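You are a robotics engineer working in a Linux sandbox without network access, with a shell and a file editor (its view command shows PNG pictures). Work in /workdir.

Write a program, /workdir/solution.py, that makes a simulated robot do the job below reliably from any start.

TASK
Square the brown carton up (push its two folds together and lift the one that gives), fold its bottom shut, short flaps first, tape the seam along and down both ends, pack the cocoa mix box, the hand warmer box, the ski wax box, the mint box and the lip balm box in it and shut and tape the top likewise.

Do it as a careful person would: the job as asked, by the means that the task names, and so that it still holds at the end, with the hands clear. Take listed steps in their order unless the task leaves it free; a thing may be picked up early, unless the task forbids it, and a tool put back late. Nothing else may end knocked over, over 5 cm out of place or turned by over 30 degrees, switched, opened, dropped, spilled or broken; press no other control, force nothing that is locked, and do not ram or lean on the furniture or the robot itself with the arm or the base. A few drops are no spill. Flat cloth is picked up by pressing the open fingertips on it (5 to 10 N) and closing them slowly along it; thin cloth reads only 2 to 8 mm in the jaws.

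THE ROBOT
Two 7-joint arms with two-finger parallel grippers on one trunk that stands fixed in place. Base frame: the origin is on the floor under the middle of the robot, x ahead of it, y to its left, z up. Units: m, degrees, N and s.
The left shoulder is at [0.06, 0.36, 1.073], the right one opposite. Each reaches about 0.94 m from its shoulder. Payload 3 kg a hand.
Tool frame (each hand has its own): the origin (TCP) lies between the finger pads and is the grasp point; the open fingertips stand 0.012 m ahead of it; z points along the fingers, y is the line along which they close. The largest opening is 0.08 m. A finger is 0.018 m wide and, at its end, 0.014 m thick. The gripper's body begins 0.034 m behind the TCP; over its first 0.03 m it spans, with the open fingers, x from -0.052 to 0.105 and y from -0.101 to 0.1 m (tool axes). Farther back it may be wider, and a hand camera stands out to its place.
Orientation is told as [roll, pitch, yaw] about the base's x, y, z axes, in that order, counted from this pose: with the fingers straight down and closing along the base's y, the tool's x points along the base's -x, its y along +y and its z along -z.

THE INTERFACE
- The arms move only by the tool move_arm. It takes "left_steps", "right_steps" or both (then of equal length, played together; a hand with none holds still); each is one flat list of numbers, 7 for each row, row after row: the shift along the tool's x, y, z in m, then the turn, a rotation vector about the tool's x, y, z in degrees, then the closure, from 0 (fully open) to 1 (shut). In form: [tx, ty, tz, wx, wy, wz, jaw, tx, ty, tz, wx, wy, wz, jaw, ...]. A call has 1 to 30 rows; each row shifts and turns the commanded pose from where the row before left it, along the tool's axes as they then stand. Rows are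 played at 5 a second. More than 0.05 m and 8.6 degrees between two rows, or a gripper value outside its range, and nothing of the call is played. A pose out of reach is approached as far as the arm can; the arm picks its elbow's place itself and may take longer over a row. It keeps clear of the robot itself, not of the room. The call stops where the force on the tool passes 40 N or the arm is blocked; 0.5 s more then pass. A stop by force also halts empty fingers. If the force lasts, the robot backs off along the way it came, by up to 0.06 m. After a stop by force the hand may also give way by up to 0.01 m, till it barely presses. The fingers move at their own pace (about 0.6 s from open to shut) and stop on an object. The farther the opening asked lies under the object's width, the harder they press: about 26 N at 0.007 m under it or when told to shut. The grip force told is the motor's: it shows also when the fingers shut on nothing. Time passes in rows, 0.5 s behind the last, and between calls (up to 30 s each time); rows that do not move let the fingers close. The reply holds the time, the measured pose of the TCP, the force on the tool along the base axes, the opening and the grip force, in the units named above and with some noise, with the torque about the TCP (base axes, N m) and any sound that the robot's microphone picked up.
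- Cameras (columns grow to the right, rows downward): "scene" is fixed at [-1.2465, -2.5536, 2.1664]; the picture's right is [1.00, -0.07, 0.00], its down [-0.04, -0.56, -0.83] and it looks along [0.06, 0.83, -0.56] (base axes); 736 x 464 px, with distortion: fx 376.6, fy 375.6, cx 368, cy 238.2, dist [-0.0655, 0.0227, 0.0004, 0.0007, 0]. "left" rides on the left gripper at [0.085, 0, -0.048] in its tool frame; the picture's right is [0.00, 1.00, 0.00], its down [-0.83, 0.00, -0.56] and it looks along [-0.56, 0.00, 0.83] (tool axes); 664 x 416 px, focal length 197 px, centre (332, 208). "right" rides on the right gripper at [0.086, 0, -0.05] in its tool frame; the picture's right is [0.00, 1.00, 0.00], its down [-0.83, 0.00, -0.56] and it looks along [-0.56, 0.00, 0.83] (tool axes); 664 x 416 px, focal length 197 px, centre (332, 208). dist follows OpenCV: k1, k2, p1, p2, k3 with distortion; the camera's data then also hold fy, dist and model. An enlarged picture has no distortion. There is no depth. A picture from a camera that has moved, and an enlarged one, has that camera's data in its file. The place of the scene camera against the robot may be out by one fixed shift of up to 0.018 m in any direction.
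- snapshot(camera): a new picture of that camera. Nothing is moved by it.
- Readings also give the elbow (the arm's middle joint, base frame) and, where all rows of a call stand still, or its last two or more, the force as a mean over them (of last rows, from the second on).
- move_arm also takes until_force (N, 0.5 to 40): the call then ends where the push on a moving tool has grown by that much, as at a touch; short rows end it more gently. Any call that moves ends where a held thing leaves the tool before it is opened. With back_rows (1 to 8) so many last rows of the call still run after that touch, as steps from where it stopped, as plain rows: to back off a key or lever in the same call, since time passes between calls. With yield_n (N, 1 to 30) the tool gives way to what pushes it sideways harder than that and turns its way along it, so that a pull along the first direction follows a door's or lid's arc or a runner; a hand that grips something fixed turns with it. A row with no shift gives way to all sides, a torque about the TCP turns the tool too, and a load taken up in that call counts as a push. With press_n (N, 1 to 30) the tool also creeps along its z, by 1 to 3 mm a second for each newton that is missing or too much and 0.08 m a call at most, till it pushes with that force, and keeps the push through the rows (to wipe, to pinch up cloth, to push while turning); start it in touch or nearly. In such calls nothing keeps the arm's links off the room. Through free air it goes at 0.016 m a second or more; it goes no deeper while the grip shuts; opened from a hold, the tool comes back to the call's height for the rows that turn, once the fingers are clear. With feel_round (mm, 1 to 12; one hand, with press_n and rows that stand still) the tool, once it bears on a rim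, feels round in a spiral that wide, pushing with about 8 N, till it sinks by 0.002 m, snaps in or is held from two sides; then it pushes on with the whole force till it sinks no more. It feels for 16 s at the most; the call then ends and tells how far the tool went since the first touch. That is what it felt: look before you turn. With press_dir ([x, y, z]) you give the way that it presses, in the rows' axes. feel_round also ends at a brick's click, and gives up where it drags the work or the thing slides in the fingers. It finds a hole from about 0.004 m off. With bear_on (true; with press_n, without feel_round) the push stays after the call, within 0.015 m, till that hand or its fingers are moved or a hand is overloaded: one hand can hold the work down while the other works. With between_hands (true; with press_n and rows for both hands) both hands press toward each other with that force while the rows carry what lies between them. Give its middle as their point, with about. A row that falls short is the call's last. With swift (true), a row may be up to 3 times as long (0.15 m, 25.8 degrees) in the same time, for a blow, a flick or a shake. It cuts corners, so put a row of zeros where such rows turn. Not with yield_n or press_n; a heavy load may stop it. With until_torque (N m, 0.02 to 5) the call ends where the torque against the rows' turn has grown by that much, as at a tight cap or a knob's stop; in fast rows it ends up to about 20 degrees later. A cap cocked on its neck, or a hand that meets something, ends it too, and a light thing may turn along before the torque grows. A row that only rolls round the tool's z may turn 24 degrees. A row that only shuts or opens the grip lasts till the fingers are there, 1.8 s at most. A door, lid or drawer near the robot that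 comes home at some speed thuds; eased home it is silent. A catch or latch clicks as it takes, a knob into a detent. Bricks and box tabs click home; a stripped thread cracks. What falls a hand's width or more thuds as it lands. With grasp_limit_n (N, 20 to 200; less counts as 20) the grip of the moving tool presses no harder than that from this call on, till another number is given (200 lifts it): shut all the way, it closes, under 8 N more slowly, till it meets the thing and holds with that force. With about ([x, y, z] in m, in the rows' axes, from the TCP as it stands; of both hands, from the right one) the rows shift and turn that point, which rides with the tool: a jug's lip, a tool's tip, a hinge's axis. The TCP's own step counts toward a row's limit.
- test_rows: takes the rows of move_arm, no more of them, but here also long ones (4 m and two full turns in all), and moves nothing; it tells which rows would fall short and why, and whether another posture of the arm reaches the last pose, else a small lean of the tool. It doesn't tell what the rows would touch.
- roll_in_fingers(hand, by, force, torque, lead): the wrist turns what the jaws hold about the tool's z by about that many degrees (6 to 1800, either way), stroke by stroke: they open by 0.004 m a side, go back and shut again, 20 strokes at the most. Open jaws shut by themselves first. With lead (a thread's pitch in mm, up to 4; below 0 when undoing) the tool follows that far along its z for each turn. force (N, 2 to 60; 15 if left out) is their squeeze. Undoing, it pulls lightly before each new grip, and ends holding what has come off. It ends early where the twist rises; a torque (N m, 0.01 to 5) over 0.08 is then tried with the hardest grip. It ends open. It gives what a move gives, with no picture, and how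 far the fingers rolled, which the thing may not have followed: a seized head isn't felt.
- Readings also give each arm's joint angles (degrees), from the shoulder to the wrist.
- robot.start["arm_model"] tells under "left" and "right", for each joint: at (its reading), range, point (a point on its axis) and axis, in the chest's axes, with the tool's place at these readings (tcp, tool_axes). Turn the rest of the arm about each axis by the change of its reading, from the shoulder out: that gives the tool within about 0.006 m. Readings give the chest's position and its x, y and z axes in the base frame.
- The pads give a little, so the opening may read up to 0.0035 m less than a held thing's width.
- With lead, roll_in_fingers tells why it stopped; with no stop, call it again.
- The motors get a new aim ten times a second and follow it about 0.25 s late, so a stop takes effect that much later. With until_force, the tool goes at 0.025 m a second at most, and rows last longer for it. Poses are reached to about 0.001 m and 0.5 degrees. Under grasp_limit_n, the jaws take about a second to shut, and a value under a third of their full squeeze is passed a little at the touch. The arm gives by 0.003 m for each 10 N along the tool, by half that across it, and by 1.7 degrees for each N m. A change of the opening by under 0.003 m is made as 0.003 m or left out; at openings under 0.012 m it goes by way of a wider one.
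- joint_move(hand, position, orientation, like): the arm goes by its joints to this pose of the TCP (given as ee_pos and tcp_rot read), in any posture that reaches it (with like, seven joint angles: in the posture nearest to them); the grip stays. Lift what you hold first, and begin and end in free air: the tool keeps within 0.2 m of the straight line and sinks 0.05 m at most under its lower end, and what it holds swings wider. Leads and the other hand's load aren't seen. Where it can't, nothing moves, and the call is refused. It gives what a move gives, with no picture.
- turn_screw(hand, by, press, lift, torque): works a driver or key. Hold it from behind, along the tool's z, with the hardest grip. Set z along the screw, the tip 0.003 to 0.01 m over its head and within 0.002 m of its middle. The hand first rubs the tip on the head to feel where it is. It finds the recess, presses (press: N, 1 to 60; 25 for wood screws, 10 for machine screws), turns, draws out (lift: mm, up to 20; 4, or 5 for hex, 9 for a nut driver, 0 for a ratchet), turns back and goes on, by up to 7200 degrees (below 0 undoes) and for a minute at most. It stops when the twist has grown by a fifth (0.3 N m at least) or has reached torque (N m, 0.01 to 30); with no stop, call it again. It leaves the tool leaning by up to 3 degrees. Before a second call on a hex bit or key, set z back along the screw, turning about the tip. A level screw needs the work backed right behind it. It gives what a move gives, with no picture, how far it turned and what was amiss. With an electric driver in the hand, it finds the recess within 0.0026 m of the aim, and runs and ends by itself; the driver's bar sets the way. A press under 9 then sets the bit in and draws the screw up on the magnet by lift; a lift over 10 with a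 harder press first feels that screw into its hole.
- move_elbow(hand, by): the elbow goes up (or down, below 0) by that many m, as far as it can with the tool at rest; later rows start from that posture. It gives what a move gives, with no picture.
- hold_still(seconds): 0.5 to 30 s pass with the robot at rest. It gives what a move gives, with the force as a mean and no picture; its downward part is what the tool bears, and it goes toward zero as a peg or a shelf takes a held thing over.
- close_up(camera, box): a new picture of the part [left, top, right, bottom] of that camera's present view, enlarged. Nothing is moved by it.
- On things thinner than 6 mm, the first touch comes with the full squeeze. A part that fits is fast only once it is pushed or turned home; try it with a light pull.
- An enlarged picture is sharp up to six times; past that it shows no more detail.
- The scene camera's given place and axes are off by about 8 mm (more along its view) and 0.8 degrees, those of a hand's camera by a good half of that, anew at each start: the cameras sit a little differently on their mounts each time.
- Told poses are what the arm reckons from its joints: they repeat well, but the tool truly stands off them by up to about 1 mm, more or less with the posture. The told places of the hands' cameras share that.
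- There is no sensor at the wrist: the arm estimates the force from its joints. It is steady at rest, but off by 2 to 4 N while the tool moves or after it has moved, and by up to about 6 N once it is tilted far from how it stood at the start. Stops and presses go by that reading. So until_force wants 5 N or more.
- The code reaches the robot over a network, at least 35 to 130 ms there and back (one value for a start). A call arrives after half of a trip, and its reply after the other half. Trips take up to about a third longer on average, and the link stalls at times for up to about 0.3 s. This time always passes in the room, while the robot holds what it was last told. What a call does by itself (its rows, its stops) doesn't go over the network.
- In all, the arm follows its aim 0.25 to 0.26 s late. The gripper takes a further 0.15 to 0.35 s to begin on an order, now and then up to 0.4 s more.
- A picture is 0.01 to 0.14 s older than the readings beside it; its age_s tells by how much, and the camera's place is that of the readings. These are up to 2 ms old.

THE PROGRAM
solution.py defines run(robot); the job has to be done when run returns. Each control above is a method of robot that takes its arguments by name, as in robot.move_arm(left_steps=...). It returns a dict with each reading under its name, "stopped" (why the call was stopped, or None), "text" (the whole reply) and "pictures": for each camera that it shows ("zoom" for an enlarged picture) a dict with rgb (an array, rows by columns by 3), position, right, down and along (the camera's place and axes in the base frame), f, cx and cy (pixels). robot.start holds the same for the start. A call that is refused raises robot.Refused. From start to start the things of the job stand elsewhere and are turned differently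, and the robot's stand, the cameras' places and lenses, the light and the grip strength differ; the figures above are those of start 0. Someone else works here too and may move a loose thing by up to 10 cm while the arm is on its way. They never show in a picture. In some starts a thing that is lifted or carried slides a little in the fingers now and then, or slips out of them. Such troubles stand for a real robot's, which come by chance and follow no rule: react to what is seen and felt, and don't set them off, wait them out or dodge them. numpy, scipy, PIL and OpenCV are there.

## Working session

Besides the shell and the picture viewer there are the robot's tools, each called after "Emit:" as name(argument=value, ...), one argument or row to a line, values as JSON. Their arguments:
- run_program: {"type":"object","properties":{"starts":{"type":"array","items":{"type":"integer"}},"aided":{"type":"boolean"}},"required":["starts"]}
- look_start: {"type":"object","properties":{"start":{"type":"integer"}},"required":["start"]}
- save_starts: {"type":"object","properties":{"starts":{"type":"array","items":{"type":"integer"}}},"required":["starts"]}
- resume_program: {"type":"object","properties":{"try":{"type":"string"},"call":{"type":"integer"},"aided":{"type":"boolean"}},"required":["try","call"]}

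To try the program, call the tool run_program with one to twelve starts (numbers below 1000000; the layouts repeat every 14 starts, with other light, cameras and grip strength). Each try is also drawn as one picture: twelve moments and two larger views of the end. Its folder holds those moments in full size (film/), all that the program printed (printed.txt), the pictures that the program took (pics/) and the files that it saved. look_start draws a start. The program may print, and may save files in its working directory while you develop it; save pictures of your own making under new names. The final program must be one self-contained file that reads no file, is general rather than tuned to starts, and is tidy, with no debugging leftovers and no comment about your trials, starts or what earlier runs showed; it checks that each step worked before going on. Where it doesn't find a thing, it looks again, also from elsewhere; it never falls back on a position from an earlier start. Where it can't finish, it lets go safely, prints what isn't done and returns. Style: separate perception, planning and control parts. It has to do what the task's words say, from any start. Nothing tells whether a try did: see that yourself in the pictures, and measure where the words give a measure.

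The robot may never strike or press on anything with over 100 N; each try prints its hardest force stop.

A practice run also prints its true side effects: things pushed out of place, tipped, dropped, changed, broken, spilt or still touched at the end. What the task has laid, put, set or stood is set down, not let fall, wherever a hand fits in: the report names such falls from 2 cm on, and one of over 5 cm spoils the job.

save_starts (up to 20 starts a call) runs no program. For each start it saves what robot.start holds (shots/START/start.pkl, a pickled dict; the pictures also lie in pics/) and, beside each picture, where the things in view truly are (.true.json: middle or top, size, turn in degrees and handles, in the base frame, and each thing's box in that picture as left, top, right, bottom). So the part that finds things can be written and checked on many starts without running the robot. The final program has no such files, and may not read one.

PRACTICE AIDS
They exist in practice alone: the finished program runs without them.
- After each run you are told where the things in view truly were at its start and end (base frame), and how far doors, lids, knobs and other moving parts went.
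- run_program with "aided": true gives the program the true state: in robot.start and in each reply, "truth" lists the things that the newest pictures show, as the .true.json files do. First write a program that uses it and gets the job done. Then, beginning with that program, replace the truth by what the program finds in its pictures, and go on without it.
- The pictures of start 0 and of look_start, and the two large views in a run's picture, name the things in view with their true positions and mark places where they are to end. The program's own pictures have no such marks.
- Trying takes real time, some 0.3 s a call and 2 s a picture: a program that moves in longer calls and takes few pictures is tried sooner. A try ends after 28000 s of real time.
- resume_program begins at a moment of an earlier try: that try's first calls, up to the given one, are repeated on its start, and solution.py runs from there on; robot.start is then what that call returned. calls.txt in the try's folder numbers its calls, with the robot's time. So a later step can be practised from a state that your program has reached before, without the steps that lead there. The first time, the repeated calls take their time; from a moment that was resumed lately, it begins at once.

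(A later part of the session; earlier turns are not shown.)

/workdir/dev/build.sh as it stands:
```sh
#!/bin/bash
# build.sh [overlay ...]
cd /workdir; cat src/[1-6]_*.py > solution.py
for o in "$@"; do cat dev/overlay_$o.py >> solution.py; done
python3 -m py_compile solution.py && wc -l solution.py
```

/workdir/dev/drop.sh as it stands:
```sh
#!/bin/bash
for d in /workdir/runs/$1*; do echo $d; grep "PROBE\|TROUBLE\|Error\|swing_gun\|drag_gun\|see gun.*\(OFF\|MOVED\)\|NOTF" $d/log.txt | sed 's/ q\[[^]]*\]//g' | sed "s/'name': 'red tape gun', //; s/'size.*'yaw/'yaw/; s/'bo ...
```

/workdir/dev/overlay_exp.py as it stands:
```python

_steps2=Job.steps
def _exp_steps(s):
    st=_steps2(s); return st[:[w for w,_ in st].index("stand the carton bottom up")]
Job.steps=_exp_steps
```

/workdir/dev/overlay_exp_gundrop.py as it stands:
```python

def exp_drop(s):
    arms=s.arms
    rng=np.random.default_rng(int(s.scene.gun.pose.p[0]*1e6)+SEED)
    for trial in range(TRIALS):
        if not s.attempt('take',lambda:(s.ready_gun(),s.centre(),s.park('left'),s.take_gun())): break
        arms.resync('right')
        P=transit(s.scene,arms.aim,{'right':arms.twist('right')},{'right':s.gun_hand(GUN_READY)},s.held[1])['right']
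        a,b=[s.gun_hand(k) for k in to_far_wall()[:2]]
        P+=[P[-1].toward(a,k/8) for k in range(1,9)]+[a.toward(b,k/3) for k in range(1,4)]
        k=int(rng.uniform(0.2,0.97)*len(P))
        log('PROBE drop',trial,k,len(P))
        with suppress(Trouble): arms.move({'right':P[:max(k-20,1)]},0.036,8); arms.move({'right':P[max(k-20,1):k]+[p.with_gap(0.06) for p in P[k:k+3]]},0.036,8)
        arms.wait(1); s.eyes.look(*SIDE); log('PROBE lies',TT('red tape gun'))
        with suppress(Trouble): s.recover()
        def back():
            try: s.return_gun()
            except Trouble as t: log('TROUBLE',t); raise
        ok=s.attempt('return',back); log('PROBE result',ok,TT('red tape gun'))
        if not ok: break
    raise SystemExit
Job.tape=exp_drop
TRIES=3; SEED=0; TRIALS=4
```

View /workdir/runs/076_start17/film.png

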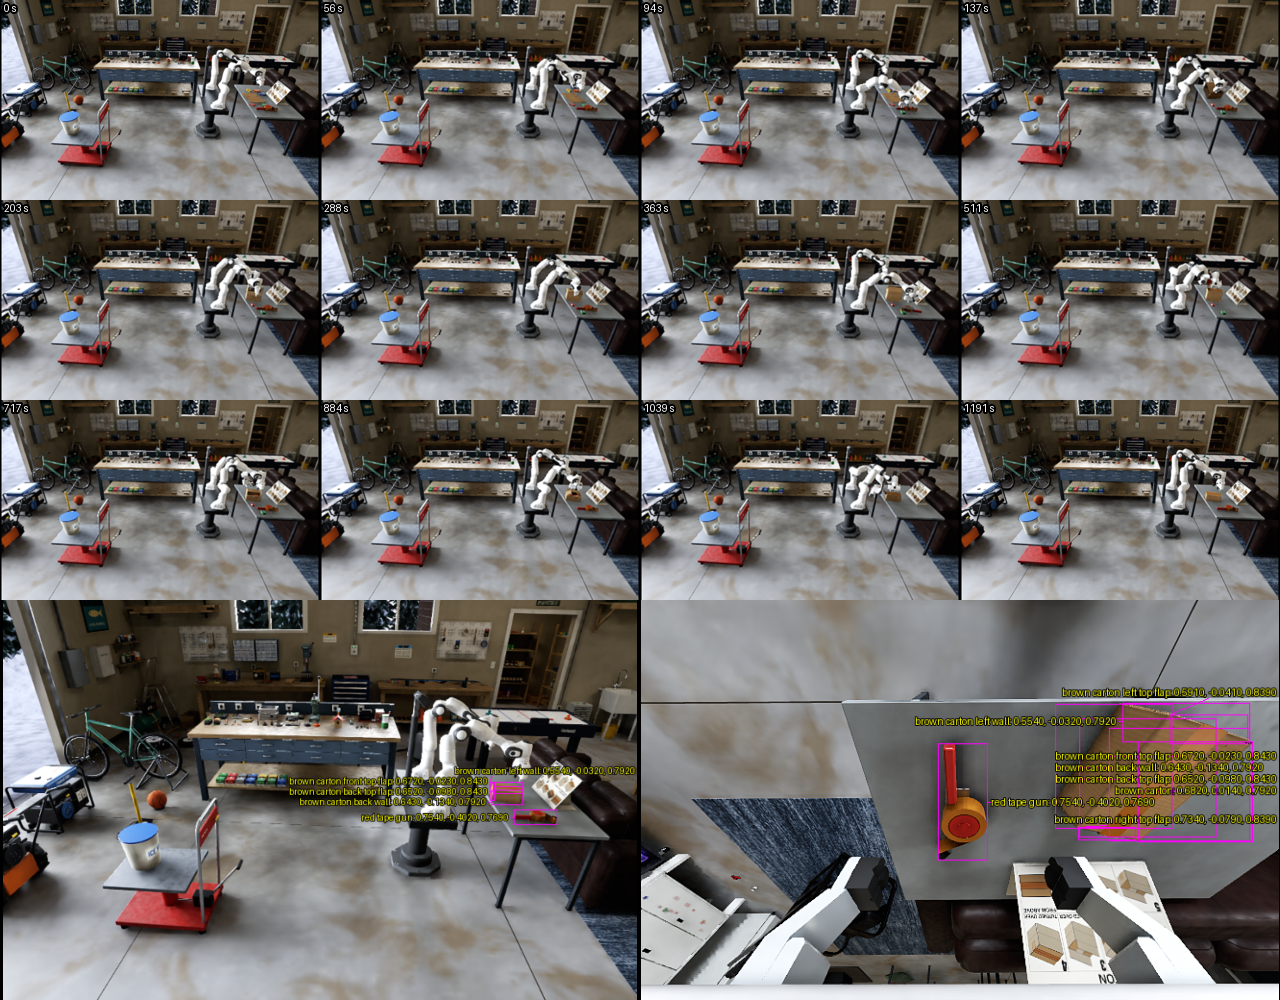

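```bash
cd /workdir; cp dev/overlay_exp_gundrop.py dev/overlay_exp.py; sed -i 's/^TRIES=3; SEED=0; TRIALS=4/SEED=0; TRIALS=4/' dev/overlay_exp.py; dev/build.sh log check exp
```

```text
2539 solution.py
```

Emit:
run_program(
  starts=[22,24,25,27,28,35],
  aided=true,
)

```text
start 22: the program ran to its end; ended at 625 s after 270 calls; force stops 0; side effects: none; picture: runs/077_start22/film.png
truly, at the start (base frame, m): brown carton middle [0.75, -0.045, 0.742], turned -90.0 degrees; cocoa mix box middle [0.772, 0.151, 0.758], turned -81.0 degrees; brown carton inside top [0.705, -0.045, 0.818], turned -90.0 degrees; hand warmer box middle [0.749, 0.282, 0.758], turned -86.0 degrees; ski wax box middle [0.61, 0.178, 0.754], turned -111.0 degrees; mint box middle [0.69, -0.38, 0.752], turned 4.0 degrees; lip balm box middle [0.832, -0.359, 0.751], turned 32.0 degrees; brown carton left bottom flap middle [0.665, -0.01, 0.748], turned to 0.0 degrees (shut 90.0, open 0.0); brown carton back bottom flap middle [0.661, -0.195, 0.751], turned to 0.0 degrees (shut 90.0, open 0.0); brown carton left wall middle [0.75, -0.01, 0.748], turned to 2.0 degrees (shut 90.0, open 0.0); brown carton front bottom flap middle [0.661, -0.045, 0.742], turned to 0.0 degrees (shut 90.0, open 0.0); brown carton left top flap middle [0.835, -0.01, 0.748], turned to 0.0 degrees (shut 90.0, open 0.0); brown carton back wall middle [0.75, -0.195, 0.751], turned to 178.0 degrees (shut 90.0, open 0.0); brown carton front top flap middle [0.839, -0.045, 0.742], turned to 0.0 degrees (shut 90.0, open 0.0)
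truly, at the end (base frame, m): brown carton middle [0.639, 0.027, 0.866], turned 138.0 degrees; cocoa mix box middle [0.639, 0.3, 0.758], turned 0.0 degrees; hand warmer box middle [0.749, 0.282, 0.758], turned -86.0 degrees; ski wax box middle [0.61, 0.178, 0.754], turned -111.0 degrees; mint box middle [0.668, -0.429, 0.752], turned -1.0 degrees; lip balm box middle [0.589, -0.424, 0.751], turned -92.0 degrees; brown carton front bottom flap middle [0.623, 0.008, 0.946], turned to 40.1 degrees (shut 90.0, open 0.0); brown carton back wall middle [0.537, -0.088, 0.866], turned to 90.2 degrees (shut 90.0, open 0.0); brown carton back bottom flap middle [0.553, -0.07, 0.947], turned to 38.5 degrees (shut 90.0, open 0.0); brown carton right bottom flap middle [0.533, 0.019, 0.916], turned to 85.9 degrees (shut 90.0, open 0.0); brown carton front top flap middle [0.639, 0.026, 0.778], turned to 1.5 degrees (shut 90.0, open 0.0); brown carton back top flap middle [0.537, -0.087, 0.778], turned to 1.1 degrees (shut 90.0, open 0.0); brown carton right wall middle [0.504, 0.044, 0.866], turned to 89.8 degrees (shut 90.0, open 0.0); brown carton right top flap middle [0.505, 0.044, 0.782], turned to 0.1 degrees (shut 90.0, open 0.0)
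truly, parts that move: brown carton left bottom flap turns from 90 (shut) to 0 (open) degrees: 0 at the start, 0 to 102 on the way, 86 at the end; brown carton back bottom flap turns from 90 (shut) to 0 (open) degrees: 0 at the start, -124.6 to 90.3 on the way, 38.5 at the end; brown carton left wall turns from 90 (shut) to 0 (open) degrees: 2 at the start, 2 to 135 on the way, 89.8 at the end; brown carton front bottom flap turns from 90 (shut) to 0 (open) degrees: 0 at the start, -120 to 90.4 on the way, 40.1 at the end; brown carton left top flap turns from 90 (shut) to 0 (open) degrees: 0 at the start, -0.2 to 0 on the way, -0.2 at the end; brown carton back wall turns from 90 (shut) to 0 (open) degrees: 178 at the start, 45 to 178 on the way, 90.2 at the end; brown carton front top flap turns from 90 (shut) to 0 (open) degrees: 0 at the start, -0.1 to 1.5 on the way, 1.5 at the end; brown carton back top flap turns from 90 (shut) to 0 (open) degrees: 0 at the start, -2.2 to 2.6 on the way, 1.1 at the end
Trying to take: the right arm cannot reach a pose.
Trying to take: the right arm cannot reach a pose.
Trying to take: the right arm cannot reach a pose.
Trying to take: the right arm cannot reach a pose.
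Trying to take: the right arm cannot reach a pose.

start 24: the program ran to its end; ended at 1063 s after 457 calls; force stops 0; side effects: none; picture: runs/077_start24/film.png
truly, at the start (base frame, m): cocoa mix box middle [0.814, 0.254, 0.758], turned 174.0 degrees; brown carton inside top [0.631, -0.021, 0.818], turned -92.0 degrees; hand warmer box middle [0.706, 0.267, 0.758], turned -96.0 degrees; ski wax box middle [0.68, 0.14, 0.754], turned -4.0 degrees; mint box middle [0.592, -0.378, 0.752], turned 150.0 degrees; lip balm box middle [0.851, -0.339, 0.751], turned -61.0 degrees; brown carton back bottom flap middle [0.581, -0.169, 0.751], turned to 0.0 degrees (shut 90.0, open 0.0); brown carton back wall middle [0.67, -0.173, 0.751], turned to 178.0 degrees (shut 90.0, open 0.0); brown carton back top flap middle [0.759, -0.176, 0.751], turned to 0.0 degrees (shut 90.0, open 0.0); brown carton left bottom flap middle [0.591, 0.015, 0.748], turned to 0.0 degrees (shut 90.0, open 0.0); brown carton front bottom flap middle [0.586, -0.02, 0.742], turned to 0.0 degrees (shut 90.0, open 0.0); brown carton left wall middle [0.676, 0.012, 0.748], turned to 2.0 degrees (shut 90.0, open 0.0); brown carton front top flap middle [0.764, -0.026, 0.742], turned to 0.0 degrees (shut 90.0, open 0.0); brown carton left top flap middle [0.761, 0.009, 0.748], turned to 0.0 degrees (shut 90.0, open 0.0); red tape gun middle [0.743, -0.501, 0.769], turned 2.0 degrees
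truly, at the end (base frame, m): brown carton middle [0.679, 0.015, 0.866], turned 165.0 degrees; cocoa mix box middle [0.814, 0.254, 0.758], turned 174.0 degrees; hand warmer box middle [0.706, 0.267, 0.758], turned -96.0 degrees; ski wax box middle [0.614, 0.174, 0.754], turned -150.0 degrees; mint box middle [0.592, -0.378, 0.752], turned 150.0 degrees; lip balm box middle [0.951, -0.512, 0.751], turned 71.0 degrees; brown carton front bottom flap middle [0.673, -0.008, 0.947], turned to 37.9 degrees (shut 90.0, open 0.0); brown carton back bottom flap middle [0.646, -0.111, 0.947], turned to 38.0 degrees (shut 90.0, open 0.0); brown carton left bottom flap middle [0.731, -0.079, 0.916], turned to 85.7 degrees (shut 90.0, open 0.0); brown carton left wall middle [0.767, -0.089, 0.866], turned to 89.9 degrees (shut 90.0, open 0.0); brown carton back wall middle [0.639, -0.134, 0.866], turned to 90.1 degrees (shut 90.0, open 0.0); red tape gun middle [0.808, -0.342, 0.817], turned 174.0 degrees; brown carton right bottom flap middle [0.588, -0.041, 0.916], turned to 85.7 degrees (shut 90.0, open 0.0); brown carton front top flap middle [0.679, 0.014, 0.778], turned to 1.4 degrees (shut 90.0, open 0.0); brown carton left top flap middle [0.767, -0.089, 0.782], turned to -0.0 degrees (shut 90.0, open 0.0); brown carton right wall middle [0.551, -0.031, 0.866], turned to 89.9 degrees (shut 90.0, open 0.0)
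truly, parts that move: brown carton back bottom flap turns from 90 (shut) to 0 (open) degrees: 0 at the start, -121.5 to 90.3 on the way, 38 at the end; brown carton back wall turns from 90 (shut) to 0 (open) degrees: 178 at the start, 45 to 178 on the way, 90.1 at the end; brown carton back top flap turns from 90 (shut) to 0 (open) degrees: 0 at the start, -2.4 to 3.6 on the way, 0.8 at the end; brown carton left bottom flap turns from 90 (shut) to 0 (open) degrees: 0 at the start, 0 to 102.1 on the way, 85.7 at the end; brown carton front bottom flap turns from 90 (shut) to 0 (open) degrees: 0 at the start, -123.8 to 90.5 on the way, 37.9 at the end; brown carton left wall turns from 90 (shut) to 0 (open) degrees: 2 at the start, 2 to 135 on the way, 89.9 at the end; brown carton front top flap turns from 90 (shut) to 0 (open) degrees: 0 at the start, -1.1 to 1.7 on the way, 1.4 at the end; brown carton left top flap turns from 90 (shut) to 0 (open) degrees: 0 at the start, 0 to 0 on the way, -0 at the end
Trying to return: the tape gun is not seen.
Trying to return: the tape gun is not seen.
Trying to return: the tape gun is not seen.
Trying to return: the tape gun is not seen.
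Trying to return: the tape gun is not seen.

start 25: the program ran to its end; ended at 627 s after 274 calls; force stops 0; side effects: none; picture: runs/077_start25/film.png
truly, at the start (base frame, m): cocoa mix box middle [0.89, 0.333, 0.758], turned 73.0 degrees; brown carton inside top [0.692, 0.081, 0.818], turned -106.0 degrees; hand warmer box middle [0.629, 0.368, 0.758], turned 169.0 degrees; ski wax box middle [0.637, 0.256, 0.754], turned -30.0 degrees; mint box middle [0.682, -0.296, 0.752], turned 27.0 degrees; lip balm box middle [0.855, -0.244, 0.751], turned -109.0 degrees; brown carton back bottom flap middle [0.608, -0.051, 0.751], turned to 0.0 degrees (shut 90.0, open 0.0); brown carton back wall middle [0.694, -0.076, 0.751], turned to 178.0 degrees (shut 90.0, open 0.0); brown carton back top flap middle [0.779, -0.1, 0.751], turned to 0.0 degrees (shut 90.0, open 0.0); brown carton left bottom flap middle [0.663, 0.126, 0.748], turned to 0.0 degrees (shut 90.0, open 0.0); brown carton front bottom flap middle [0.65, 0.093, 0.742], turned to 0.0 degrees (shut 90.0, open 0.0); brown carton left wall middle [0.745, 0.102, 0.748], turned to 2.0 degrees (shut 90.0, open 0.0); red tape gun middle [0.713, -0.423, 0.769], turned -2.0 degrees; brown carton front top flap middle [0.821, 0.044, 0.742], turned to 0.0 degrees (shut 90.0, open 0.0); brown carton left top flap middle [0.826, 0.079, 0.748], turned to 0.0 degrees (shut 90.0, open 0.0)
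truly, at the end (base frame, m): brown carton middle [0.632, 0.018, 0.866], turned 145.0 degrees; cocoa mix box middle [0.811, 0.372, 0.758], turned -86.0 degrees; brown carton inside top [0.588, -0.045, 0.911], turned 145.0 degrees; hand warmer box middle [0.629, 0.368, 0.758], turned 169.0 degrees; ski wax box middle [0.637, 0.256, 0.754], turned -30.0 degrees; mint box middle [0.639, -0.327, 0.752], turned -89.0 degrees; lip balm box middle [0.855, -0.244, 0.751], turned -109.0 degrees; brown carton front bottom flap middle [0.619, -0.001, 0.947], turned to 38.2 degrees (shut 90.0, open 0.0); brown carton left bottom flap middle [0.648, -0.087, 0.916], turned to 85.7 degrees (shut 90.0, open 0.0); brown carton left wall middle [0.68, -0.109, 0.866], turned to 89.9 degrees (shut 90.0, open 0.0); brown carton back bottom flap middle [0.557, -0.088, 0.947], turned to 38.1 degrees (shut 90.0, open 0.0); brown carton right bottom flap middle [0.528, -0.002, 0.916], turned to 85.7 degrees (shut 90.0, open 0.0); brown carton back wall middle [0.544, -0.108, 0.866], turned to 90.1 degrees (shut 90.0, open 0.0); brown carton left top flap middle [0.68, -0.109, 0.782], turned to 0.0 degrees (shut 90.0, open 0.0); brown carton front top flap middle [0.632, 0.017, 0.778], turned to 1.2 degrees (shut 90.0, open 0.0); brown carton right wall middle [0.497, 0.02, 0.866], turned to 89.9 degrees (shut 90.0, open 0.0)
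truly, parts that move: brown carton back bottom flap turns from 90 (shut) to 0 (open) degrees: 0 at the start, -122.7 to 90.3 on the way, 38.1 at the end; brown carton back wall turns from 90 (shut) to 0 (open) degrees: 178 at the start, 45 to 178 on the way, 90.1 at the end; brown carton back top flap turns from 90 (shut) to 0 (open) degrees: 0 at the start, -2.4 to 2.9 on the way, 1.2 at the end; brown carton left bottom flap turns from 90 (shut) to 0 (open) degrees: 0 at the start, 0 to 98.4 on the way, 85.7 at the end; brown carton front bottom flap turns from 90 (shut) to 0 (open) degrees: 0 at the start, -121.9 to 90.4 on the way, 38.2 at the end; brown carton left wall turns from 90 (shut) to 0 (open) degrees: 2 at the start, 2 to 135 on the way, 89.9 at the end; brown carton front top flap turns from 90 (shut) to 0 (open) degrees: 0 at the start, -0.4 to 1.2 on the way, 1.2 at the end; brown carton left top flap turns from 90 (shut) to 0 (open) degrees: 0 at the start, 0 to 0 on the way, 0 at the end
Trying to make room for the carton: the cocoa mix box is not in the fingers.
Trying to make room for the carton: the cocoa mix box is not in the fingers.
Trying to return: the tape gun is not seen.
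Trying to return: the tape gun is not seen.
Trying to return: the tape gun is not seen.
Trying to return: the tape gun is not seen.
Trying to return: the tape gun is not seen.

start 27: the program ran to its end; ended at 513 s after 218 calls; force stops 0; side effects: none; picture: runs/077_start27/film.png
truly, at the start (base frame, m): cocoa mix box middle [0.866, 0.187, 0.758], turned -17.0 degrees; brown carton inside top [0.687, 0.005, 0.818], turned -99.0 degrees; hand warmer box middle [0.672, 0.302, 0.758], turned -157.0 degrees; ski wax box middle [0.637, 0.188, 0.754], turned 47.0 degrees; mint box middle [0.763, -0.333, 0.752], turned -29.0 degrees; lip balm box middle [0.88, -0.3, 0.751], turned -141.0 degrees; brown carton left bottom flap middle [0.652, 0.046, 0.748], turned to 0.0 degrees (shut 90.0, open 0.0); brown carton front bottom flap middle [0.643, 0.012, 0.742], turned to 0.0 degrees (shut 90.0, open 0.0); brown carton left wall middle [0.736, 0.032, 0.748], turned to 2.0 degrees (shut 90.0, open 0.0); brown carton back bottom flap middle [0.619, -0.136, 0.751], turned to 0.0 degrees (shut 90.0, open 0.0)
truly, at the end (base frame, m): brown carton middle [0.631, 0.033, 0.866], turned 159.0 degrees; cocoa mix box middle [0.866, 0.187, 0.758], turned -17.0 degrees; brown carton inside top [0.604, -0.038, 0.911], turned 159.0 degrees; hand warmer box middle [0.672, 0.302, 0.758], turned -157.0 degrees; ski wax box middle [0.637, 0.188, 0.754], turned 47.0 degrees; mint box middle [0.607, -0.331, 0.752], turned -87.0 degrees; lip balm box middle [0.649, -0.318, 0.751], turned -87.0 degrees; brown carton front bottom flap middle [0.623, 0.012, 0.947], turned to 37.8 degrees (shut 90.0, open 0.0); brown carton right bottom flap middle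 [0.535, -0.013, 0.916], turned to 85.7 degrees (shut 90.0, open 0.0); brown carton back bottom flap middle [0.585, -0.088, 0.947], turned to 38.0 degrees (shut 90.0, open 0.0); brown carton right wall middle [0.499, 0.001, 0.866], turned to 89.9 degrees (shut 90.0, open 0.0); brown carton back wall middle [0.577, -0.11, 0.866], turned to 90.1 degrees (shut 90.0, open 0.0); brown carton left bottom flap middle [0.673, -0.064, 0.916], turned to 85.7 degrees (shut 90.0, open 0.0); brown carton front top flap middle [0.631, 0.033, 0.778], turned to 0.4 degrees (shut 90.0, open 0.0); brown carton right top flap middle [0.499, 0.001, 0.782], turned to 0.1 degrees (shut 90.0, open 0.0); brown carton left wall middle [0.709, -0.078, 0.866], turned to 89.9 degrees (shut 90.0, open 0.0)
truly, parts that move: brown carton left bottom flap turns from 90 (shut) to 0 (open) degrees: 0 at the start, 0 to 100.9 on the way, 85.7 at the end; brown carton front bottom flap turns from 90 (shut) to 0 (open) degrees: 0 at the start, -128.9 to 90.5 on the way, 37.8 at the end; brown carton left wall turns from 90 (shut) to 0 (open) degrees: 2 at the start, 2 to 135 on the way, 89.9 at the end; brown carton back bottom flap turns from 90 (shut) to 0 (open) degrees: 0 at the start, -119.1 to 90.3 on the way, 38 at the end; brown carton right bottom flap turns from 90 (shut) to 0 (open) degrees: -0 at the start, -0 to 105.4 on the way, 85.7 at the end; brown carton right wall turns from 90 (shut) to 0 (open) degrees: 2 at the start, 2 to 90.2 on the way, 89.9 at the end; brown carton back wall turns from 90 (shut) to 0 (open) degrees: 178 at the start, 45 to 178 on the way, 90.1 at the end; brown carton right top flap turns from 90 (shut) to 0 (open) degrees: -0 at the start, -0 to 0.1 on the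 way, 0.1 at the end
Trying to return: the tape gun cannot be handled where it lies.
Trying to return: the tape gun cannot be handled where it lies.
Trying to return: the tape gun cannot be handled where it lies.
Trying to return: the tape gun cannot be handled where it lies.
Trying to return: the tape gun cannot be handled where it lies.

start 28: the program ran to its end; ended at 1094 s after 459 calls; force stops 1, the hardest at 40 N; side effects: none; picture: runs/077_start28/film.png
truly, at the start (base frame, m): brown carton middle [0.734, -0.009, 0.742], turned -111.0 degrees; cocoa mix box middle [0.782, 0.184, 0.758], turned -2.0 degrees; brown carton inside top [0.693, 0.007, 0.818], turned -111.0 degrees; hand warmer box middle [0.761, 0.281, 0.758], turned 7.0 degrees; ski wax box middle [0.648, 0.172, 0.754], turned 171.0 degrees; mint box middle [0.682, -0.379, 0.752], turned -148.0 degrees; lip balm box middle [0.856, -0.367, 0.751], turned 16.0 degrees; brown carton back wall middle [0.68, -0.149, 0.751], turned to 178.0 degrees (shut 90.0, open 0.0); brown carton back bottom flap middle [0.597, -0.116, 0.751], turned to 0.0 degrees (shut 90.0, open 0.0); brown carton back top flap middle [0.762, -0.181, 0.751], turned to 0.0 degrees (shut 90.0, open 0.0); red tape gun middle [0.739, -0.514, 0.769], turned 6.0 degrees; brown carton front bottom flap middle [0.652, 0.023, 0.742], turned to 0.0 degrees (shut 90.0, open 0.0); brown carton front top flap middle [0.817, -0.041, 0.742], turned to 0.0 degrees (shut 90.0, open 0.0); brown carton left wall middle [0.747, 0.024, 0.748], turned to 2.0 degrees (shut 90.0, open 0.0); brown carton left bottom flap middle [0.668, 0.055, 0.748], turned to 0.0 degrees (shut 90.0, open 0.0)
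truly, at the end (base frame, m): brown carton middle [0.667, 0.039, 0.866], turned 174.0 degrees; cocoa mix box middle [0.817, 0.175, 0.758], turned 150.0 degrees; hand warmer box middle [0.761, 0.281, 0.758], turned 7.0 degrees; ski wax box middle [0.64, 0.199, 0.754], turned 30.0 degrees; mint box middle [0.55, -0.418, 0.752], turned -139.0 degrees; lip balm box middle [0.888, -0.331, 0.751], turned -116.0 degrees; red tape gun middle [0.82, -0.098, 0.789], turned -95.0 degrees; brown carton left wall middle [0.767, -0.049, 0.866], turned to 87.5 degrees (shut 90.0, open 0.0); brown carton left bottom flap middle [0.729, -0.043, 0.914], turned to 88.5 degrees (shut 90.0, open 0.0); brown carton front bottom flap middle [0.664, 0.014, 0.946], turned to 41.3 degrees (shut 90.0, open 0.0); brown carton back wall middle [0.644, -0.113, 0.866], turned to 92.5 degrees (shut 90.0, open 0.0); brown carton back bottom flap middle [0.647, -0.088, 0.946], turned to 39.8 degrees (shut 90.0, open 0.0); brown carton back top flap middle [0.644, -0.112, 0.778], turned to 0.8 degrees (shut 90.0, open 0.0); brown carton right bottom flap middle [0.582, -0.03, 0.914], turned to 88.4 degrees (shut 90.0, open 0.0); leaflet middle [1.09, -0.181, 0.873], turned -83.0 degrees; brown carton front top flap middle [0.667, 0.038, 0.778], turned to 1.6 degrees (shut 90.0, open 0.0)
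truly, parts that move: brown carton back wall turns from 90 (shut) to 0 (open) degrees: 178 at the start, 45 to 178 on the way, 92.5 at the end; brown carton back bottom flap turns from 90 (shut) to 0 (open) degrees: 0 at the start, -122.9 to 90.3 on the way, 39.8 at the end; brown carton back top flap turns from 90 (shut) to 0 (open) degrees: 0 at the start, -2.3 to 2 on the way, 0.8 at the end; brown carton front bottom flap turns from 90 (shut) to 0 (open) degrees: 0 at the start, -119.7 to 90.4 on the way, 41.3 at the end; brown carton front top flap turns from 90 (shut) to 0 (open) degrees: 0 at the start, 0 to 1.9 on the way, 1.6 at the end; brown carton left wall turns from 90 (shut) to 0 (open) degrees: 2 at the start, 2 to 135 on the way, 87.5 at the end; brown carton left bottom flap turns from 90 (shut) to 0 (open) degrees: 0 at the start, 0 to 102.2 on the way, 88.5 at the end; brown carton left top flap turns from 90 (shut) to 0 (open) degrees: 0 at the start, 0 to 0 on the way, 0 at the end
Trying to return: the tape gun cannot be handled where it lies.
Trying to return: the tape gun cannot be handled where it lies.
Trying to return: the tape gun cannot be handled where it lies.
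Trying to return: the tape gun cannot be handled where it lies.
Trying to return: the tape gun cannot be handled where it lies.

start 35: the program ran to its end; ended at 628 s after 292 calls; force stops 1, the hardest at 40 N; side effects: none; picture: runs/077_start35/film.png
truly, at the start (base frame, m): cocoa mix box middle [0.813, 0.282, 0.758], turned -103.0 degrees; brown carton inside top [0.666, 0.018, 0.818], turned -108.0 degrees; hand warmer box middle [0.639, 0.277, 0.758], turned -156.0 degrees; ski wax box middle [0.701, 0.182, 0.754], turned 1.0 degrees; mint box middle [0.604, -0.311, 0.752], turned 21.0 degrees; lip balm box middle [0.899, -0.24, 0.751], turned -64.0 degrees; brown carton right bottom flap middle [0.57, -0.145, 0.744], turned to -0.0 degrees (shut 90.0, open 0.0); brown carton back bottom flap middle [0.577, -0.11, 0.751], turned to 0.0 degrees (shut 90.0, open 0.0); brown carton back wall middle [0.661, -0.138, 0.751], turned to 178.0 degrees (shut 90.0, open 0.0); brown carton left bottom flap middle [0.638, 0.064, 0.748], turned to 0.0 degrees (shut 90.0, open 0.0); brown carton front bottom flap middle [0.624, 0.032, 0.742], turned to 0.0 degrees (shut 90.0, open 0.0); brown carton back top flap middle [0.746, -0.166, 0.751], turned to 0.0 degrees (shut 90.0, open 0.0); brown carton left wall middle [0.719, 0.038, 0.748], turned to 2.0 degrees (shut 90.0, open 0.0)
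truly, at the end (base frame, m): brown carton middle [0.646, 0.02, 0.866], turned 138.0 degrees; cocoa mix box middle [0.813, 0.282, 0.758], turned -103.0 degrees; brown carton inside top [0.595, -0.037, 0.911], turned 138.0 degrees; hand warmer box middle [0.639, 0.277, 0.758], turned -156.0 degrees; ski wax box middle [0.689, 0.2, 0.754], turned 180.0 degrees; mint box middle [0.615, -0.351, 0.752], turned -180.0 degrees; lip balm box middle [0.787, -0.271, 0.751], turned 47.0 degrees; brown carton right bottom flap middle [0.537, 0.013, 0.914], turned to 88.2 degrees (shut 90.0, open 0.0); brown carton front bottom flap middle [0.63, 0.001, 0.946], turned to 40.1 degrees (shut 90.0, open 0.0); brown carton right wall middle [0.51, 0.039, 0.866], turned to 87.9 degrees (shut 90.0, open 0.0); brown carton back bottom flap middle [0.556, -0.073, 0.946], turned to 39.9 degrees (shut 90.0, open 0.0); brown carton left bottom flap middle [0.648, -0.084, 0.914], turned to 88.2 degrees (shut 90.0, open 0.0); brown carton back wall middle [0.539, -0.091, 0.866], turned to 92.1 degrees (shut 90.0, open 0.0); brown carton left wall middle [0.676, -0.111, 0.866], turned to 87.9 degrees (shut 90.0, open 0.0); brown carton right top flap middle [0.51, 0.039, 0.782], turned to 0.1 degrees (shut 90.0, open 0.0); brown carton front top flap middle [0.646, 0.019, 0.778], turned to 1.4 degrees (shut 90.0, open 0.0)
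truly, parts that move: brown carton right bottom flap turns from 90 (shut) to 0 (open) degrees: -0 at the start, -0 to 102.8 on the way, 88.2 at the end; brown carton back bottom flap turns from 90 (shut) to 0 (open) degrees: 0 at the start, -122 to 90.3 on the way, 39.9 at the end; brown carton back wall turns from 90 (shut) to 0 (open) degrees: 178 at the start, 45 to 178 on the way, 92.1 at the end; brown carton left bottom flap turns from 90 (shut) to 0 (open) degrees: 0 at the start, 0 to 101.4 on the way, 88.2 at the end; brown carton front bottom flap turns from 90 (shut) to 0 (open) degrees: 0 at the start, -122.6 to 90.4 on the way, 40.1 at the end; brown carton back top flap turns from 90 (shut) to 0 (open) degrees: 0 at the start, -2.4 to 2.8 on the way, 1.2 at the end; brown carton left wall turns from 90 (shut) to 0 (open) degrees: 2 at the start, 2 to 135 on the way, 87.9 at the end; brown carton left top flap turns from 90 (shut) to 0 (open) degrees: 0 at the start, 0 to 0.1 on the way, 0.1 at the end
Trying to return: stopped in row 3 (right hand): the force on the tool passed its limit at 40 N (the readings are from after the stop); the commanded pose is now the measured one.
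Trying to return: the work does not stay where it is seen.
Trying to return: the tape gun cannot be handled where it lies.
Trying to return: the tape gun cannot be handled where it lies.
Trying to return: the tape gun cannot be handled where it lies.
Trying to return: the tape gun cannot be handled where it lies.
Trying to return: the tape gun cannot be handled where it lies.
```

```bash
cd /workdir; for d in runs/077*; do echo $d; grep "PROBE\|TROUBLE\|Error\|see gun.*\(MOVED\)\|NOTF" $d/log.txt | sed 's/ q\[[^]]*\]//g' | sed "s/'name': 'red tape gun', //; s/'size.*'yaw/'yaw/; s/'box.*//; s/'foot_top.*//; s/ [bflr][BT]-*[0-9]*//g; s/ l wall[0-9]*//" | cut -c1-120 | uniq | grep -v "MOVED 0.0[0-2]" | awk '/NOTF/{n++; if(n>2) next} {print}' | head -30; done
```

```text
runs/077_start22
PROBE drop 0 25 32
PROBE lies {'centre': [0.891, -0.281, 0.767], 'yaw': 158.0, 'tilt': 176, 
   see gun [136, 137]: tape gun[741,-276,777] yaw159.0 tilt4 ag0.94 MOVED 0.308 176  
   see box [149, 150]: None  NOTFOUND mint box
   see box [152, 153]: None  NOTFOUND mint box
   see gun [173, 174]: tape gun[843,-573,769] yaw0.4 tilt0 ag0.91 MOVED 0.293 179  
PROBE result True {'centre': [0.748, -0.5, 0.769], 'yaw': 2.0, 'tilt': 0, 
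runs/077_start24
PROBE drop 0 21 32
PROBE lies {'centre': [0.824, -0.157, 0.769], 'yaw': -155.0, 'tilt': 0, 
   see gun [121, 122]: tape gun[674,-174,769] yaw-154.4 tilt0 ag0.83 MOVED 0.428 156  
   see gun [166, 167]: tape gun[832,-545,769] yaw0.1 tilt0 ag0.86 MOVED 0.331 156  
PROBE result True {'centre': [0.746, -0.5, 0.769], 'yaw': 1.0, 'tilt': 0, 
PROBE drop 1 11 32
PROBE lies {'centre': [0.865, -0.35, 0.767], 'yaw': -116.0, 'tilt': 176, 
   see gun [219, 220]: tape gun[845,-499,777] yaw-116.2 tilt4 ag0.72 MOVED 0.065 177  
   see gun [250, 251]: tape gun[836,-548,769] yaw-0.5 tilt0 ag0.90 MOVED 0.119 178  
PROBE result True {'centre': [0.749, -0.5, 0.769], 'yaw': 1.0, 'tilt': 0, 
PROBE drop 2 15 32
PROBE lies {'centre': [0.861, -0.427, 0.767], 'yaw': -170.0, 'tilt': 176, 
   see gun [288, 289]: tape gun[726,-499,777] yaw-170.6 tilt4 ag0.78 MOVED 0.174 176 OFF[-4,2,1]-1 fl0  
   see gun [318, 319]: tape gun[837,-552,769] yaw-1.4 tilt0 ag0.91 MOVED 0.232 180  
PROBE result True {'centre': [0.752, -0.5, 0.769], 'yaw': 0.0, 'tilt': 0, 
PROBE drop 3 17 32
PROBE lies {'centre': [0.809, -0.342, 0.817], 'yaw': 174.0, 'tilt': 90, 
   see gun [358, 359]: None  NOTFOUND 
   see gun [361, 362]: None 3s NOTFOUND 
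TROUBLE recover the tape gun is not seen
TROUBLE the tape gun is not seen
TROUBLE recover the tape gun is not seen
TROUBLE recover the tape gun is not seen
TROUBLE recover the tape gun is not seen
TROUBLE recover the tape gun is not seen
PROBE result False {'centre': [0.808, -0.342, 0.817], 'yaw': 174.0, 'tilt': 90, 
runs/077_start25
TROUBLE make room for the carton the cocoa mix box is not in the fingers
PROBE drop 0 26 32
PROBE lies {'centre': [1.04, -0.171, 0.793], 'yaw': 101.0, 'tilt': 56, 
   see gun [175, 176]: None  NOTFOUND 
   see gun [178, 179]: None  NOTFOUND 
TROUBLE recover the tape gun is not seen
TROUBLE the tape gun is not seen
TROUBLE recover the tape gun is not seen
TROUBLE recover the tape gun is not seen
TROUBLE recover the tape gun is not seen
TROUBLE recover the tape gun is not seen
PROBE result False None
runs/077_start27
PROBE drop 0 11 32
PROBE lies {'centre': [0.938, -0.318, 0.768], 'yaw': -81.0, 'tilt': 174, 
   see gun [108, 109]: tape gun[1007,-446,776] yaw-79.2 tilt4 ag0.70 MOVED 0.108 177  
   see box [134, 135]: None  NOTFOUND lip balm box
   see gun [155, 156]: tape gun[836,-552,768] yaw-0.0 tilt0 ag0.93 MOVED 0.118 178  
PROBE result True {'centre': [0.845, -0.517, 0.769], 'yaw': 6.0, 'tilt': 0, 
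PROBE drop 1 27 32
PROBE lies {'centre': [0.961, -0.074, 0.769], 'yaw': 99.0, 'tilt': 0, 
   see gun [193, 194]: tape gun[991,72,768] yaw97.9 tilt0 ag0.74 MOVED 0.623 92  
TROUBLE the tape gun cannot be handled where it lies
PROBE result False None
runs/077_start28
PROBE drop 0 20 32
PROBE lies {'centre': [0.799, -0.387, 0.775], 'yaw': -173.0, 'tilt': 173, 
   see gun [180, 181]: None  NOTFOUND 
   see gun [183, 184]: None  NOTFOUND 
   see gun [186, 187]: tape gun[666,-452,764] yaw-173.2 tilt8 ag0.79 MOVED 0.240 175 OFF[1,2,-20]-0 fl0 5s 
   see gun [244, 245]: tape gun[837,-544,769] yaw0.3 tilt0 ag0.92 MOVED 0.339 178  
PROBE result True {'centre': [0.741, -0.513, 0.769], 'yaw': 6.0, 'tilt': 0, 
PROBE drop 1 15 32
PROBE lies {'centre': [0.841, -0.433, 0.767], 'yaw': 180.0, 'tilt': 176, 
   see gun [282, 283]: tape gun[697,-479,777] yaw179.0 tilt4 ag0.79 MOVED 0.204 176 OFF[-2,5,1]-1 fl0  
   see gun [327, 328]: tape gun[843,-545,769] yaw0.3 tilt0 ag0.94 MOVED 0.352 178  
PROBE result True {'centre': [0.744, -0.512, 0.769], 'yaw': 6.0, 'tilt': 0, 
PROBE drop 2 24 32
PROBE lies {'centre': [0.82, -0.098, 0.789], 'yaw': -95.0, 'tilt': 90, 
   see gun [368, 369]: tape gun[932,-221,777] yaw-74.5 tilt4 ag0.71 MOVED 0.329 177  
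   see gun [372]: tape gun[814,-36,773] yaw45.1 tilt8 ag0.75 MOVED 0.219 120 OFF[57,199,-16]-40 fl0  
   see gun [376, 377]: tape gun[930,-219,778] yaw-73.2 tilt5 ag0.83 MOVED 0.217 118  
   see gun [379]: tape gun[822,-39,774] yaw41.4 tilt7 ag0.80 MOVED 0.211 115 OFF[64,196,-15]-44 fl0  
   see gun [383, 384]: tape gun[930,-219,777] yaw-73.2 tilt5 ag0.87 MOVED 0.210 115  
   see gun [386]: tape gun[822,-29,775] yaw34.0 tilt20 ag0.66 MOVED 0.219 111 OFF[64,206,-14]-51 fl0  
TROUBLE the tape gun cannot be handled where it lies
   see gun [396, 397]: tape gun[931,-221,777] yaw-74.7 tilt4 ag0.74 MOVED 0.221 112  
   see gun [402]: tape gun[815,-38,775] yaw44.5 tilt8 ag0.71 MOVED 0.216 120 OFF[58,196,-14]-40 fl0  
   see gun [406, 407]: tape gun[929,-221,777] yaw-75.0 tilt4 ag0.80 MOVED 0.215 120  
   see gun [409]: tape gun[776,-3,815] yaw63.4 tilt9 ag0.68 MOVED 0.269 139 OFF[18,231,26]-22 fl0  
TROUBLE the tape gun cannot be handled where it lies
   see gun [419, 420]: tape gun[930,-221,777] yaw-74.8 tilt4 ag0.76 MOVED 0.270 139  
   see gun [423]: tape gun[816,-33,772] yaw44.1 tilt8 ag0.73 MOVED 0.221 119 OFF[58,202,-17]-41 fl0  
   see gun [425]: tape gun[795,-181,781] yaw-177.5 tilt30 ag0.73 MOVED 0.150 143 OFF[38,54,-8]-82 fl0  
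TROUBLE the tape gun cannot be handled where it lies
runs/077_start35
PROBE drop 0 11 31
PROBE lies {'centre': [0.826, -0.387, 0.767], 'yaw': -120.0, 'tilt': 176, 
   see gun [151, 152]: tape gun[808,-537,777] yaw-120.0 tilt4 ag0.83 MOVED 0.073 177 OFF[5,-2,1]-0 fl0  
TROUBLE stopped in row 3 (right hand): the force on the tool passed its limit at 40 N (the readings are from after the s
   see box [190, 191]: None  NOTFOUND hand warmer box
   see gun [199]: tape gun[697,-579,770] yaw-114.0 tilt4 ag0.77 MOVED 0.056 8 OFF[40,12,-6]8 fl0  
TROUBLE the work does not stay where it is seen
   see gun [229, 230]: tape gun[841,-556,769] yaw0.2 tilt0 ag0.93 MOVED 0.183 176 OFF[5,0,0]0 fl0  
PROBE result True {'centre': [0.75, -0.478, 0.769], 'yaw': -12.0, 'tilt': 0, 
PROBE drop 1 24 31
PROBE lies None
   see gun [267, 268]: tape gun[1025,-1,769] yaw104.5 tilt0 ag0.41 MOVED 0.573 116  
TROUBLE the tape gun cannot be handled where it lies
TROUBLE the tape gun cannot be handled where it lies
PROBE result False None
```

```bash
cd /workdir; grep -h -o "^ *[0-9]* t[0-9.]* [a-z_>]* r\[[^]]*\]F\[[^]]*\]w[0-9]* .*stopped in row [0-9]* (right hand): the held thing" /dev/null runs/0[3-7]*/log.txt -H | sed 's/ q\[[^]]*\].*stopped/ stopped/; s/runs.//; s/.log.txt//; s/(right hand): the held thing//' | grep -v exp_drop | head -40; sed -n '/^def transit/,/^# ---- Squaring/p;/^def taking_gun/,/^# ---- Packing/p' src/4_planning.py; sed -n 1,28p src/4_planning.py
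```

```text
063_start10:  282 t612.3 take_box>take_hold r[570,-366,809]F[-1,-1,-1]w39 stopped in row 5 
063_start10:  502 t1076.3 tape_far_wall>guide r[782,-242,1087]F[1,-4,0]w0 stopped in row 4 
063_start4:  524 t1121.0 return_gun>travel r[757,-539,840]F[0,0,-1]w0 stopped in row 19 
063_start7:  152 t342.9 tape_far_wall>guide r[852,-103,1086]F[-2,0,-8]w0 stopped in row 5 
063_start8:  348 t775.5 tape>travel r[726,-428,950]F[-1,-4,-1]w0 stopped in row 11 
063_start8:  413 t906.2 return_gun>travel r[725,-443,930]F[0,-2,2]w0 stopped in row 13 
063_start8:  477 t1040.5 return_gun>travel r[725,-481,868]F[1,-3,0]w0 stopped in row 17 
064_start7:  31 t53.0 attempt>exp_carry r[718,-489,807]F[2,2,-1]w0 stopped in row 3 
065_start8:  108 t184.9 exp_carry>travel r[730,-515,814]F[-2,-2,-1]w0 stopped in row 1 
075_start17:  150 t338.1 lay_strip>travel r[730,-328,1180]F[4,0,2]w0 stopped in row 21 
076_start17:  351 t763.8 approach>travel r[664,-534,932]F[1,-1,2]w21 stopped in row 4 
076_start17:  491 t1065.8 return_gun>travel r[723,-362,999]F[3,2,4]w0 stopped in row 8 
def transit(scene, starts, twists, goals, load=None):
    """Up, across and down again, as low as is safe. A load is given in the tool frame."""
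    ends = {hand: (swing_and_twist(starts[hand].R)[0], swing_and_twist(goal.R)[0],
                   twists[hand], wrist_twist(hand, goal.R)) for hand, goal in goals.items()}
    count = 1 + int(max(max(starts[hand].apart(goals[hand])[0] / 0.035,
                            np.hypot(np.linalg.norm(s1 - s0), t1 - t0) / 7)
                        for hand, (s0, s1, t0, t1) in ends.items()))
    blocks = scene.blocks(without=[load.name] if load else [])
    carried = [block.surface(0.02) for block in load.blocks()] if load else []
    paths = {}
    for hand, (s0, s1, t0, t1) in ends.items():
        start, goal = starts[hand], goals[hand]
        gap = start.gap if goal.gap is None else goal.gap
        way = [Pose(start.p + k * (goal.p - start.p),
                    turn(s0 + k * (s1 - s0)) @ tool(t0 + k * (t1 - t0)), gap)
               for k in np.linspace(0, 1, count + 1)]
        clouds = [np.vstack([hand_points(pose), *(pose @ c for c in carried)]) for pose in way]
        for floor in scene.table + np.arange(0.075, 0.3, 0.025):
            lifts = [max(floor - cloud[:, 2].min(), 0) * Z for cloud in clouds]
            if clearance(np.vstack([c + up for c, up in zip(clouds, lifts)]), blocks) > 0.025:
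                break
        way = [pose + up for pose, up in zip(way, lifts)]
        paths[hand] = [way[0].with_gap(None), *way[1:], goal]
    return paths


def rising(hand, pose, table):
    """For a hand that is down at the work: just off it, and well above it."""
    rise = min(table + 0.26 - hand_points(pose)[:, 2].min(), 0.2)
    if rise <= 0:
        return []
    inward = toward_shoulder(hand, pose.p)
    above = [pose + ((rise + 0.02) * Z + back * inward) for back in (0, 0.02, 0.04, 0.06, -0.04)]
    return [pose + 0.02 * Z, next((pose for pose in above if in_reach(hand, pose)), above[0])]


def parked(hand, table):
    return Pose((0.56, WORK_PLACE[1] + 0.34 * SIDE[hand], table + 0.34), tool(), FULL_GAP)


def carton_viewpoints(carton):
    """Both hands above the carton, one to each side of it."""
    frame = level(*carton.pose.p, WORK_YAW / 2)
    return {hand: frame @ Pose((-0.07, 0.17 * side, 0.35), tool(0, -4, -12 * side), FULL_GAP)
            for hand, side in SIDE.items()}


def lookouts(scene):
    """One after another, poses of both hands from which to look over the table."""
    if scene.carton:
        yield carton_viewpoints(scene.carton)
    for x, y, yaw in ((0.58, 0.36, 0), (0.72, 0.3, 50), (0.76, 0.2, 100)):
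        yield {hand: Pose((x, WORK_PLACE[1] + side * y, scene.table + 0.33),
                          tool(-side * yaw), FULL_GAP) for hand, side in SIDE.items()}


# ---- Squaring the carton up and turning it over ----
def taking_gun(gun):
    """Down over the handle, forward until a finger butts against the roll, and on down until
    the hand rests on the handle. Both contacts keep the gun from turning in the jaws."""
    keys = ((-0.009, 0.08, 0.048), (-0.009, 0.005, 0.048), (-0.009, 0.005, 0.028),
            (0.004, 0.005, 0.028), (0.004, -0.008, 0.028))
    return {"right": [gun.pose @ (GUN_GRIP + (x, 0, z)).with_gap(gap) for x, z, gap in keys]}


def gun_at(carton, along, height, slope, aside=0.0):
    """The gun's pose for a key: its roller's place along the seam and over it, its slope.

    The roller lays tape while the gun stands at 10 to 125 degrees to a face; at about 135
    the blade cuts.
    """
    return carton.middle @ Pose((along, aside, LONG_HINGE + CARD / 2 + height),
                                turn(slope * Y) @ turn(90 * X))


def to_far_wall():
    return [(SEAM_END + 0.03, 0.04, 95), (SEAM_END + 0.026, -TAPE_DOWN, FAR_SLOPE),
            (SEAM_END + ROLLER_RADIUS + 0.008, -TAPE_DOWN, FAR_SLOPE)]


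def over_far_edge():
    """From the top of the far wall round its edge, to just over the seam."""
    arc = [(SEAM_END - 0.002 + 0.014 * cos(angle), 0.014 * sin(angle) - 0.002,
            FAR_SLOPE - angle / 5) for angle in (10, 40, 70)]
    return [*arc, (SEAM_END - 0.008, ROLLER_RADIUS + 0.006, 85)]


def along_seam(height):
    """At the height at which the roller presses: the far half, and the near half with the
    way round the edge to just before the near wall."""
    arc = [(0.002 - SEAM_END - 0.014 * sin(angle), (height + 0.002) * cos(angle) - 0.002,
            48 - angle / 4) for angle in (0, 25, 50, 75)]
    return ([(SEAM_END - 0.04, height, 75), (SEAM_END - 0.09, height, 75)],
            [(0.06 - SEAM_END, height, 65), (0.01 - SEAM_END, height, 52), *arc,
             (-SEAM_END - ROLLER_RADIUS - 0.006, -0.008, NEAR_SLOPE)])


def from_near_wall():
    back, slope = -SEAM_END - 0.045, CUTTING_SLOPE
    return [(back, -TAPE_DOWN, slope), (back, 0.07, slope), (0, 0.07, 75), GUN_READY]


# ---- Packing: all in the frame of the carton ----
# ======================================================================================
# Planning: paths are lists of hand poses, by hand
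# ======================================================================================

SHOULDER = np.array([0.06, 0.36, 1.073])
FULL_STRETCH = 0.712  # from a shoulder to its wrist
USUAL_TABLE = 0.75  # a table's height, until it has been measured
WORK_PLACE = (0.66, -0.06)  # where both arms can work on the carton
WORK_YAW = -15.0
WORK_AREA = ((0.555, 0.92), (-0.5, 0.42))  # x and y within which boxes may be laid
GUN_PLACE = (0.7, -0.42)  # where the right hand can get at the gun from all sides
SPREAD = -68.0  # about where the long flaps stay once they have been spread

SEAM_END = INNER_LENGTH / 2 + CARD
TAPE_DOWN = 0.046  # how far the tape runs down the end walls: nearly to their middle
FAR_SLOPE, NEAR_SLOPE = 106.0, 3.0  # of the gun on these walls
CUTTING_SLOPE = 50.0
GUN_GRIP = Pose((-0.171, HANDLE.pose.p[1], -0.006), tool(pitch=14))  # in the gun's frame
GUN_READY = (0.1, 0.09, 90.0, -0.25)  # the key at which the gun comes and goes

# Two stacks of boxes, askew so that the fingers find room: middle and yaw in the carton.
FAR_STACK, NEAR_STACK = (0.043, -0.008, 27.0), (-0.046, 0.013, 207.0)
STACKS = dict(zip(GOODS, (FAR_STACK, FAR_STACK, NEAR_STACK, NEAR_STACK, NEAR_STACK)))
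FLOOR, RIM = 2 * CARD - 0.001, LONG_HINGE + SHORT_HINGE - 0.002  # inside, over the table
PICK_PLAY, RELEASE_PLAY = 0.022, 0.008  # of the jaws round a box
GRASP_DEPTH = 0.004  # of the TCP under a box's top
```

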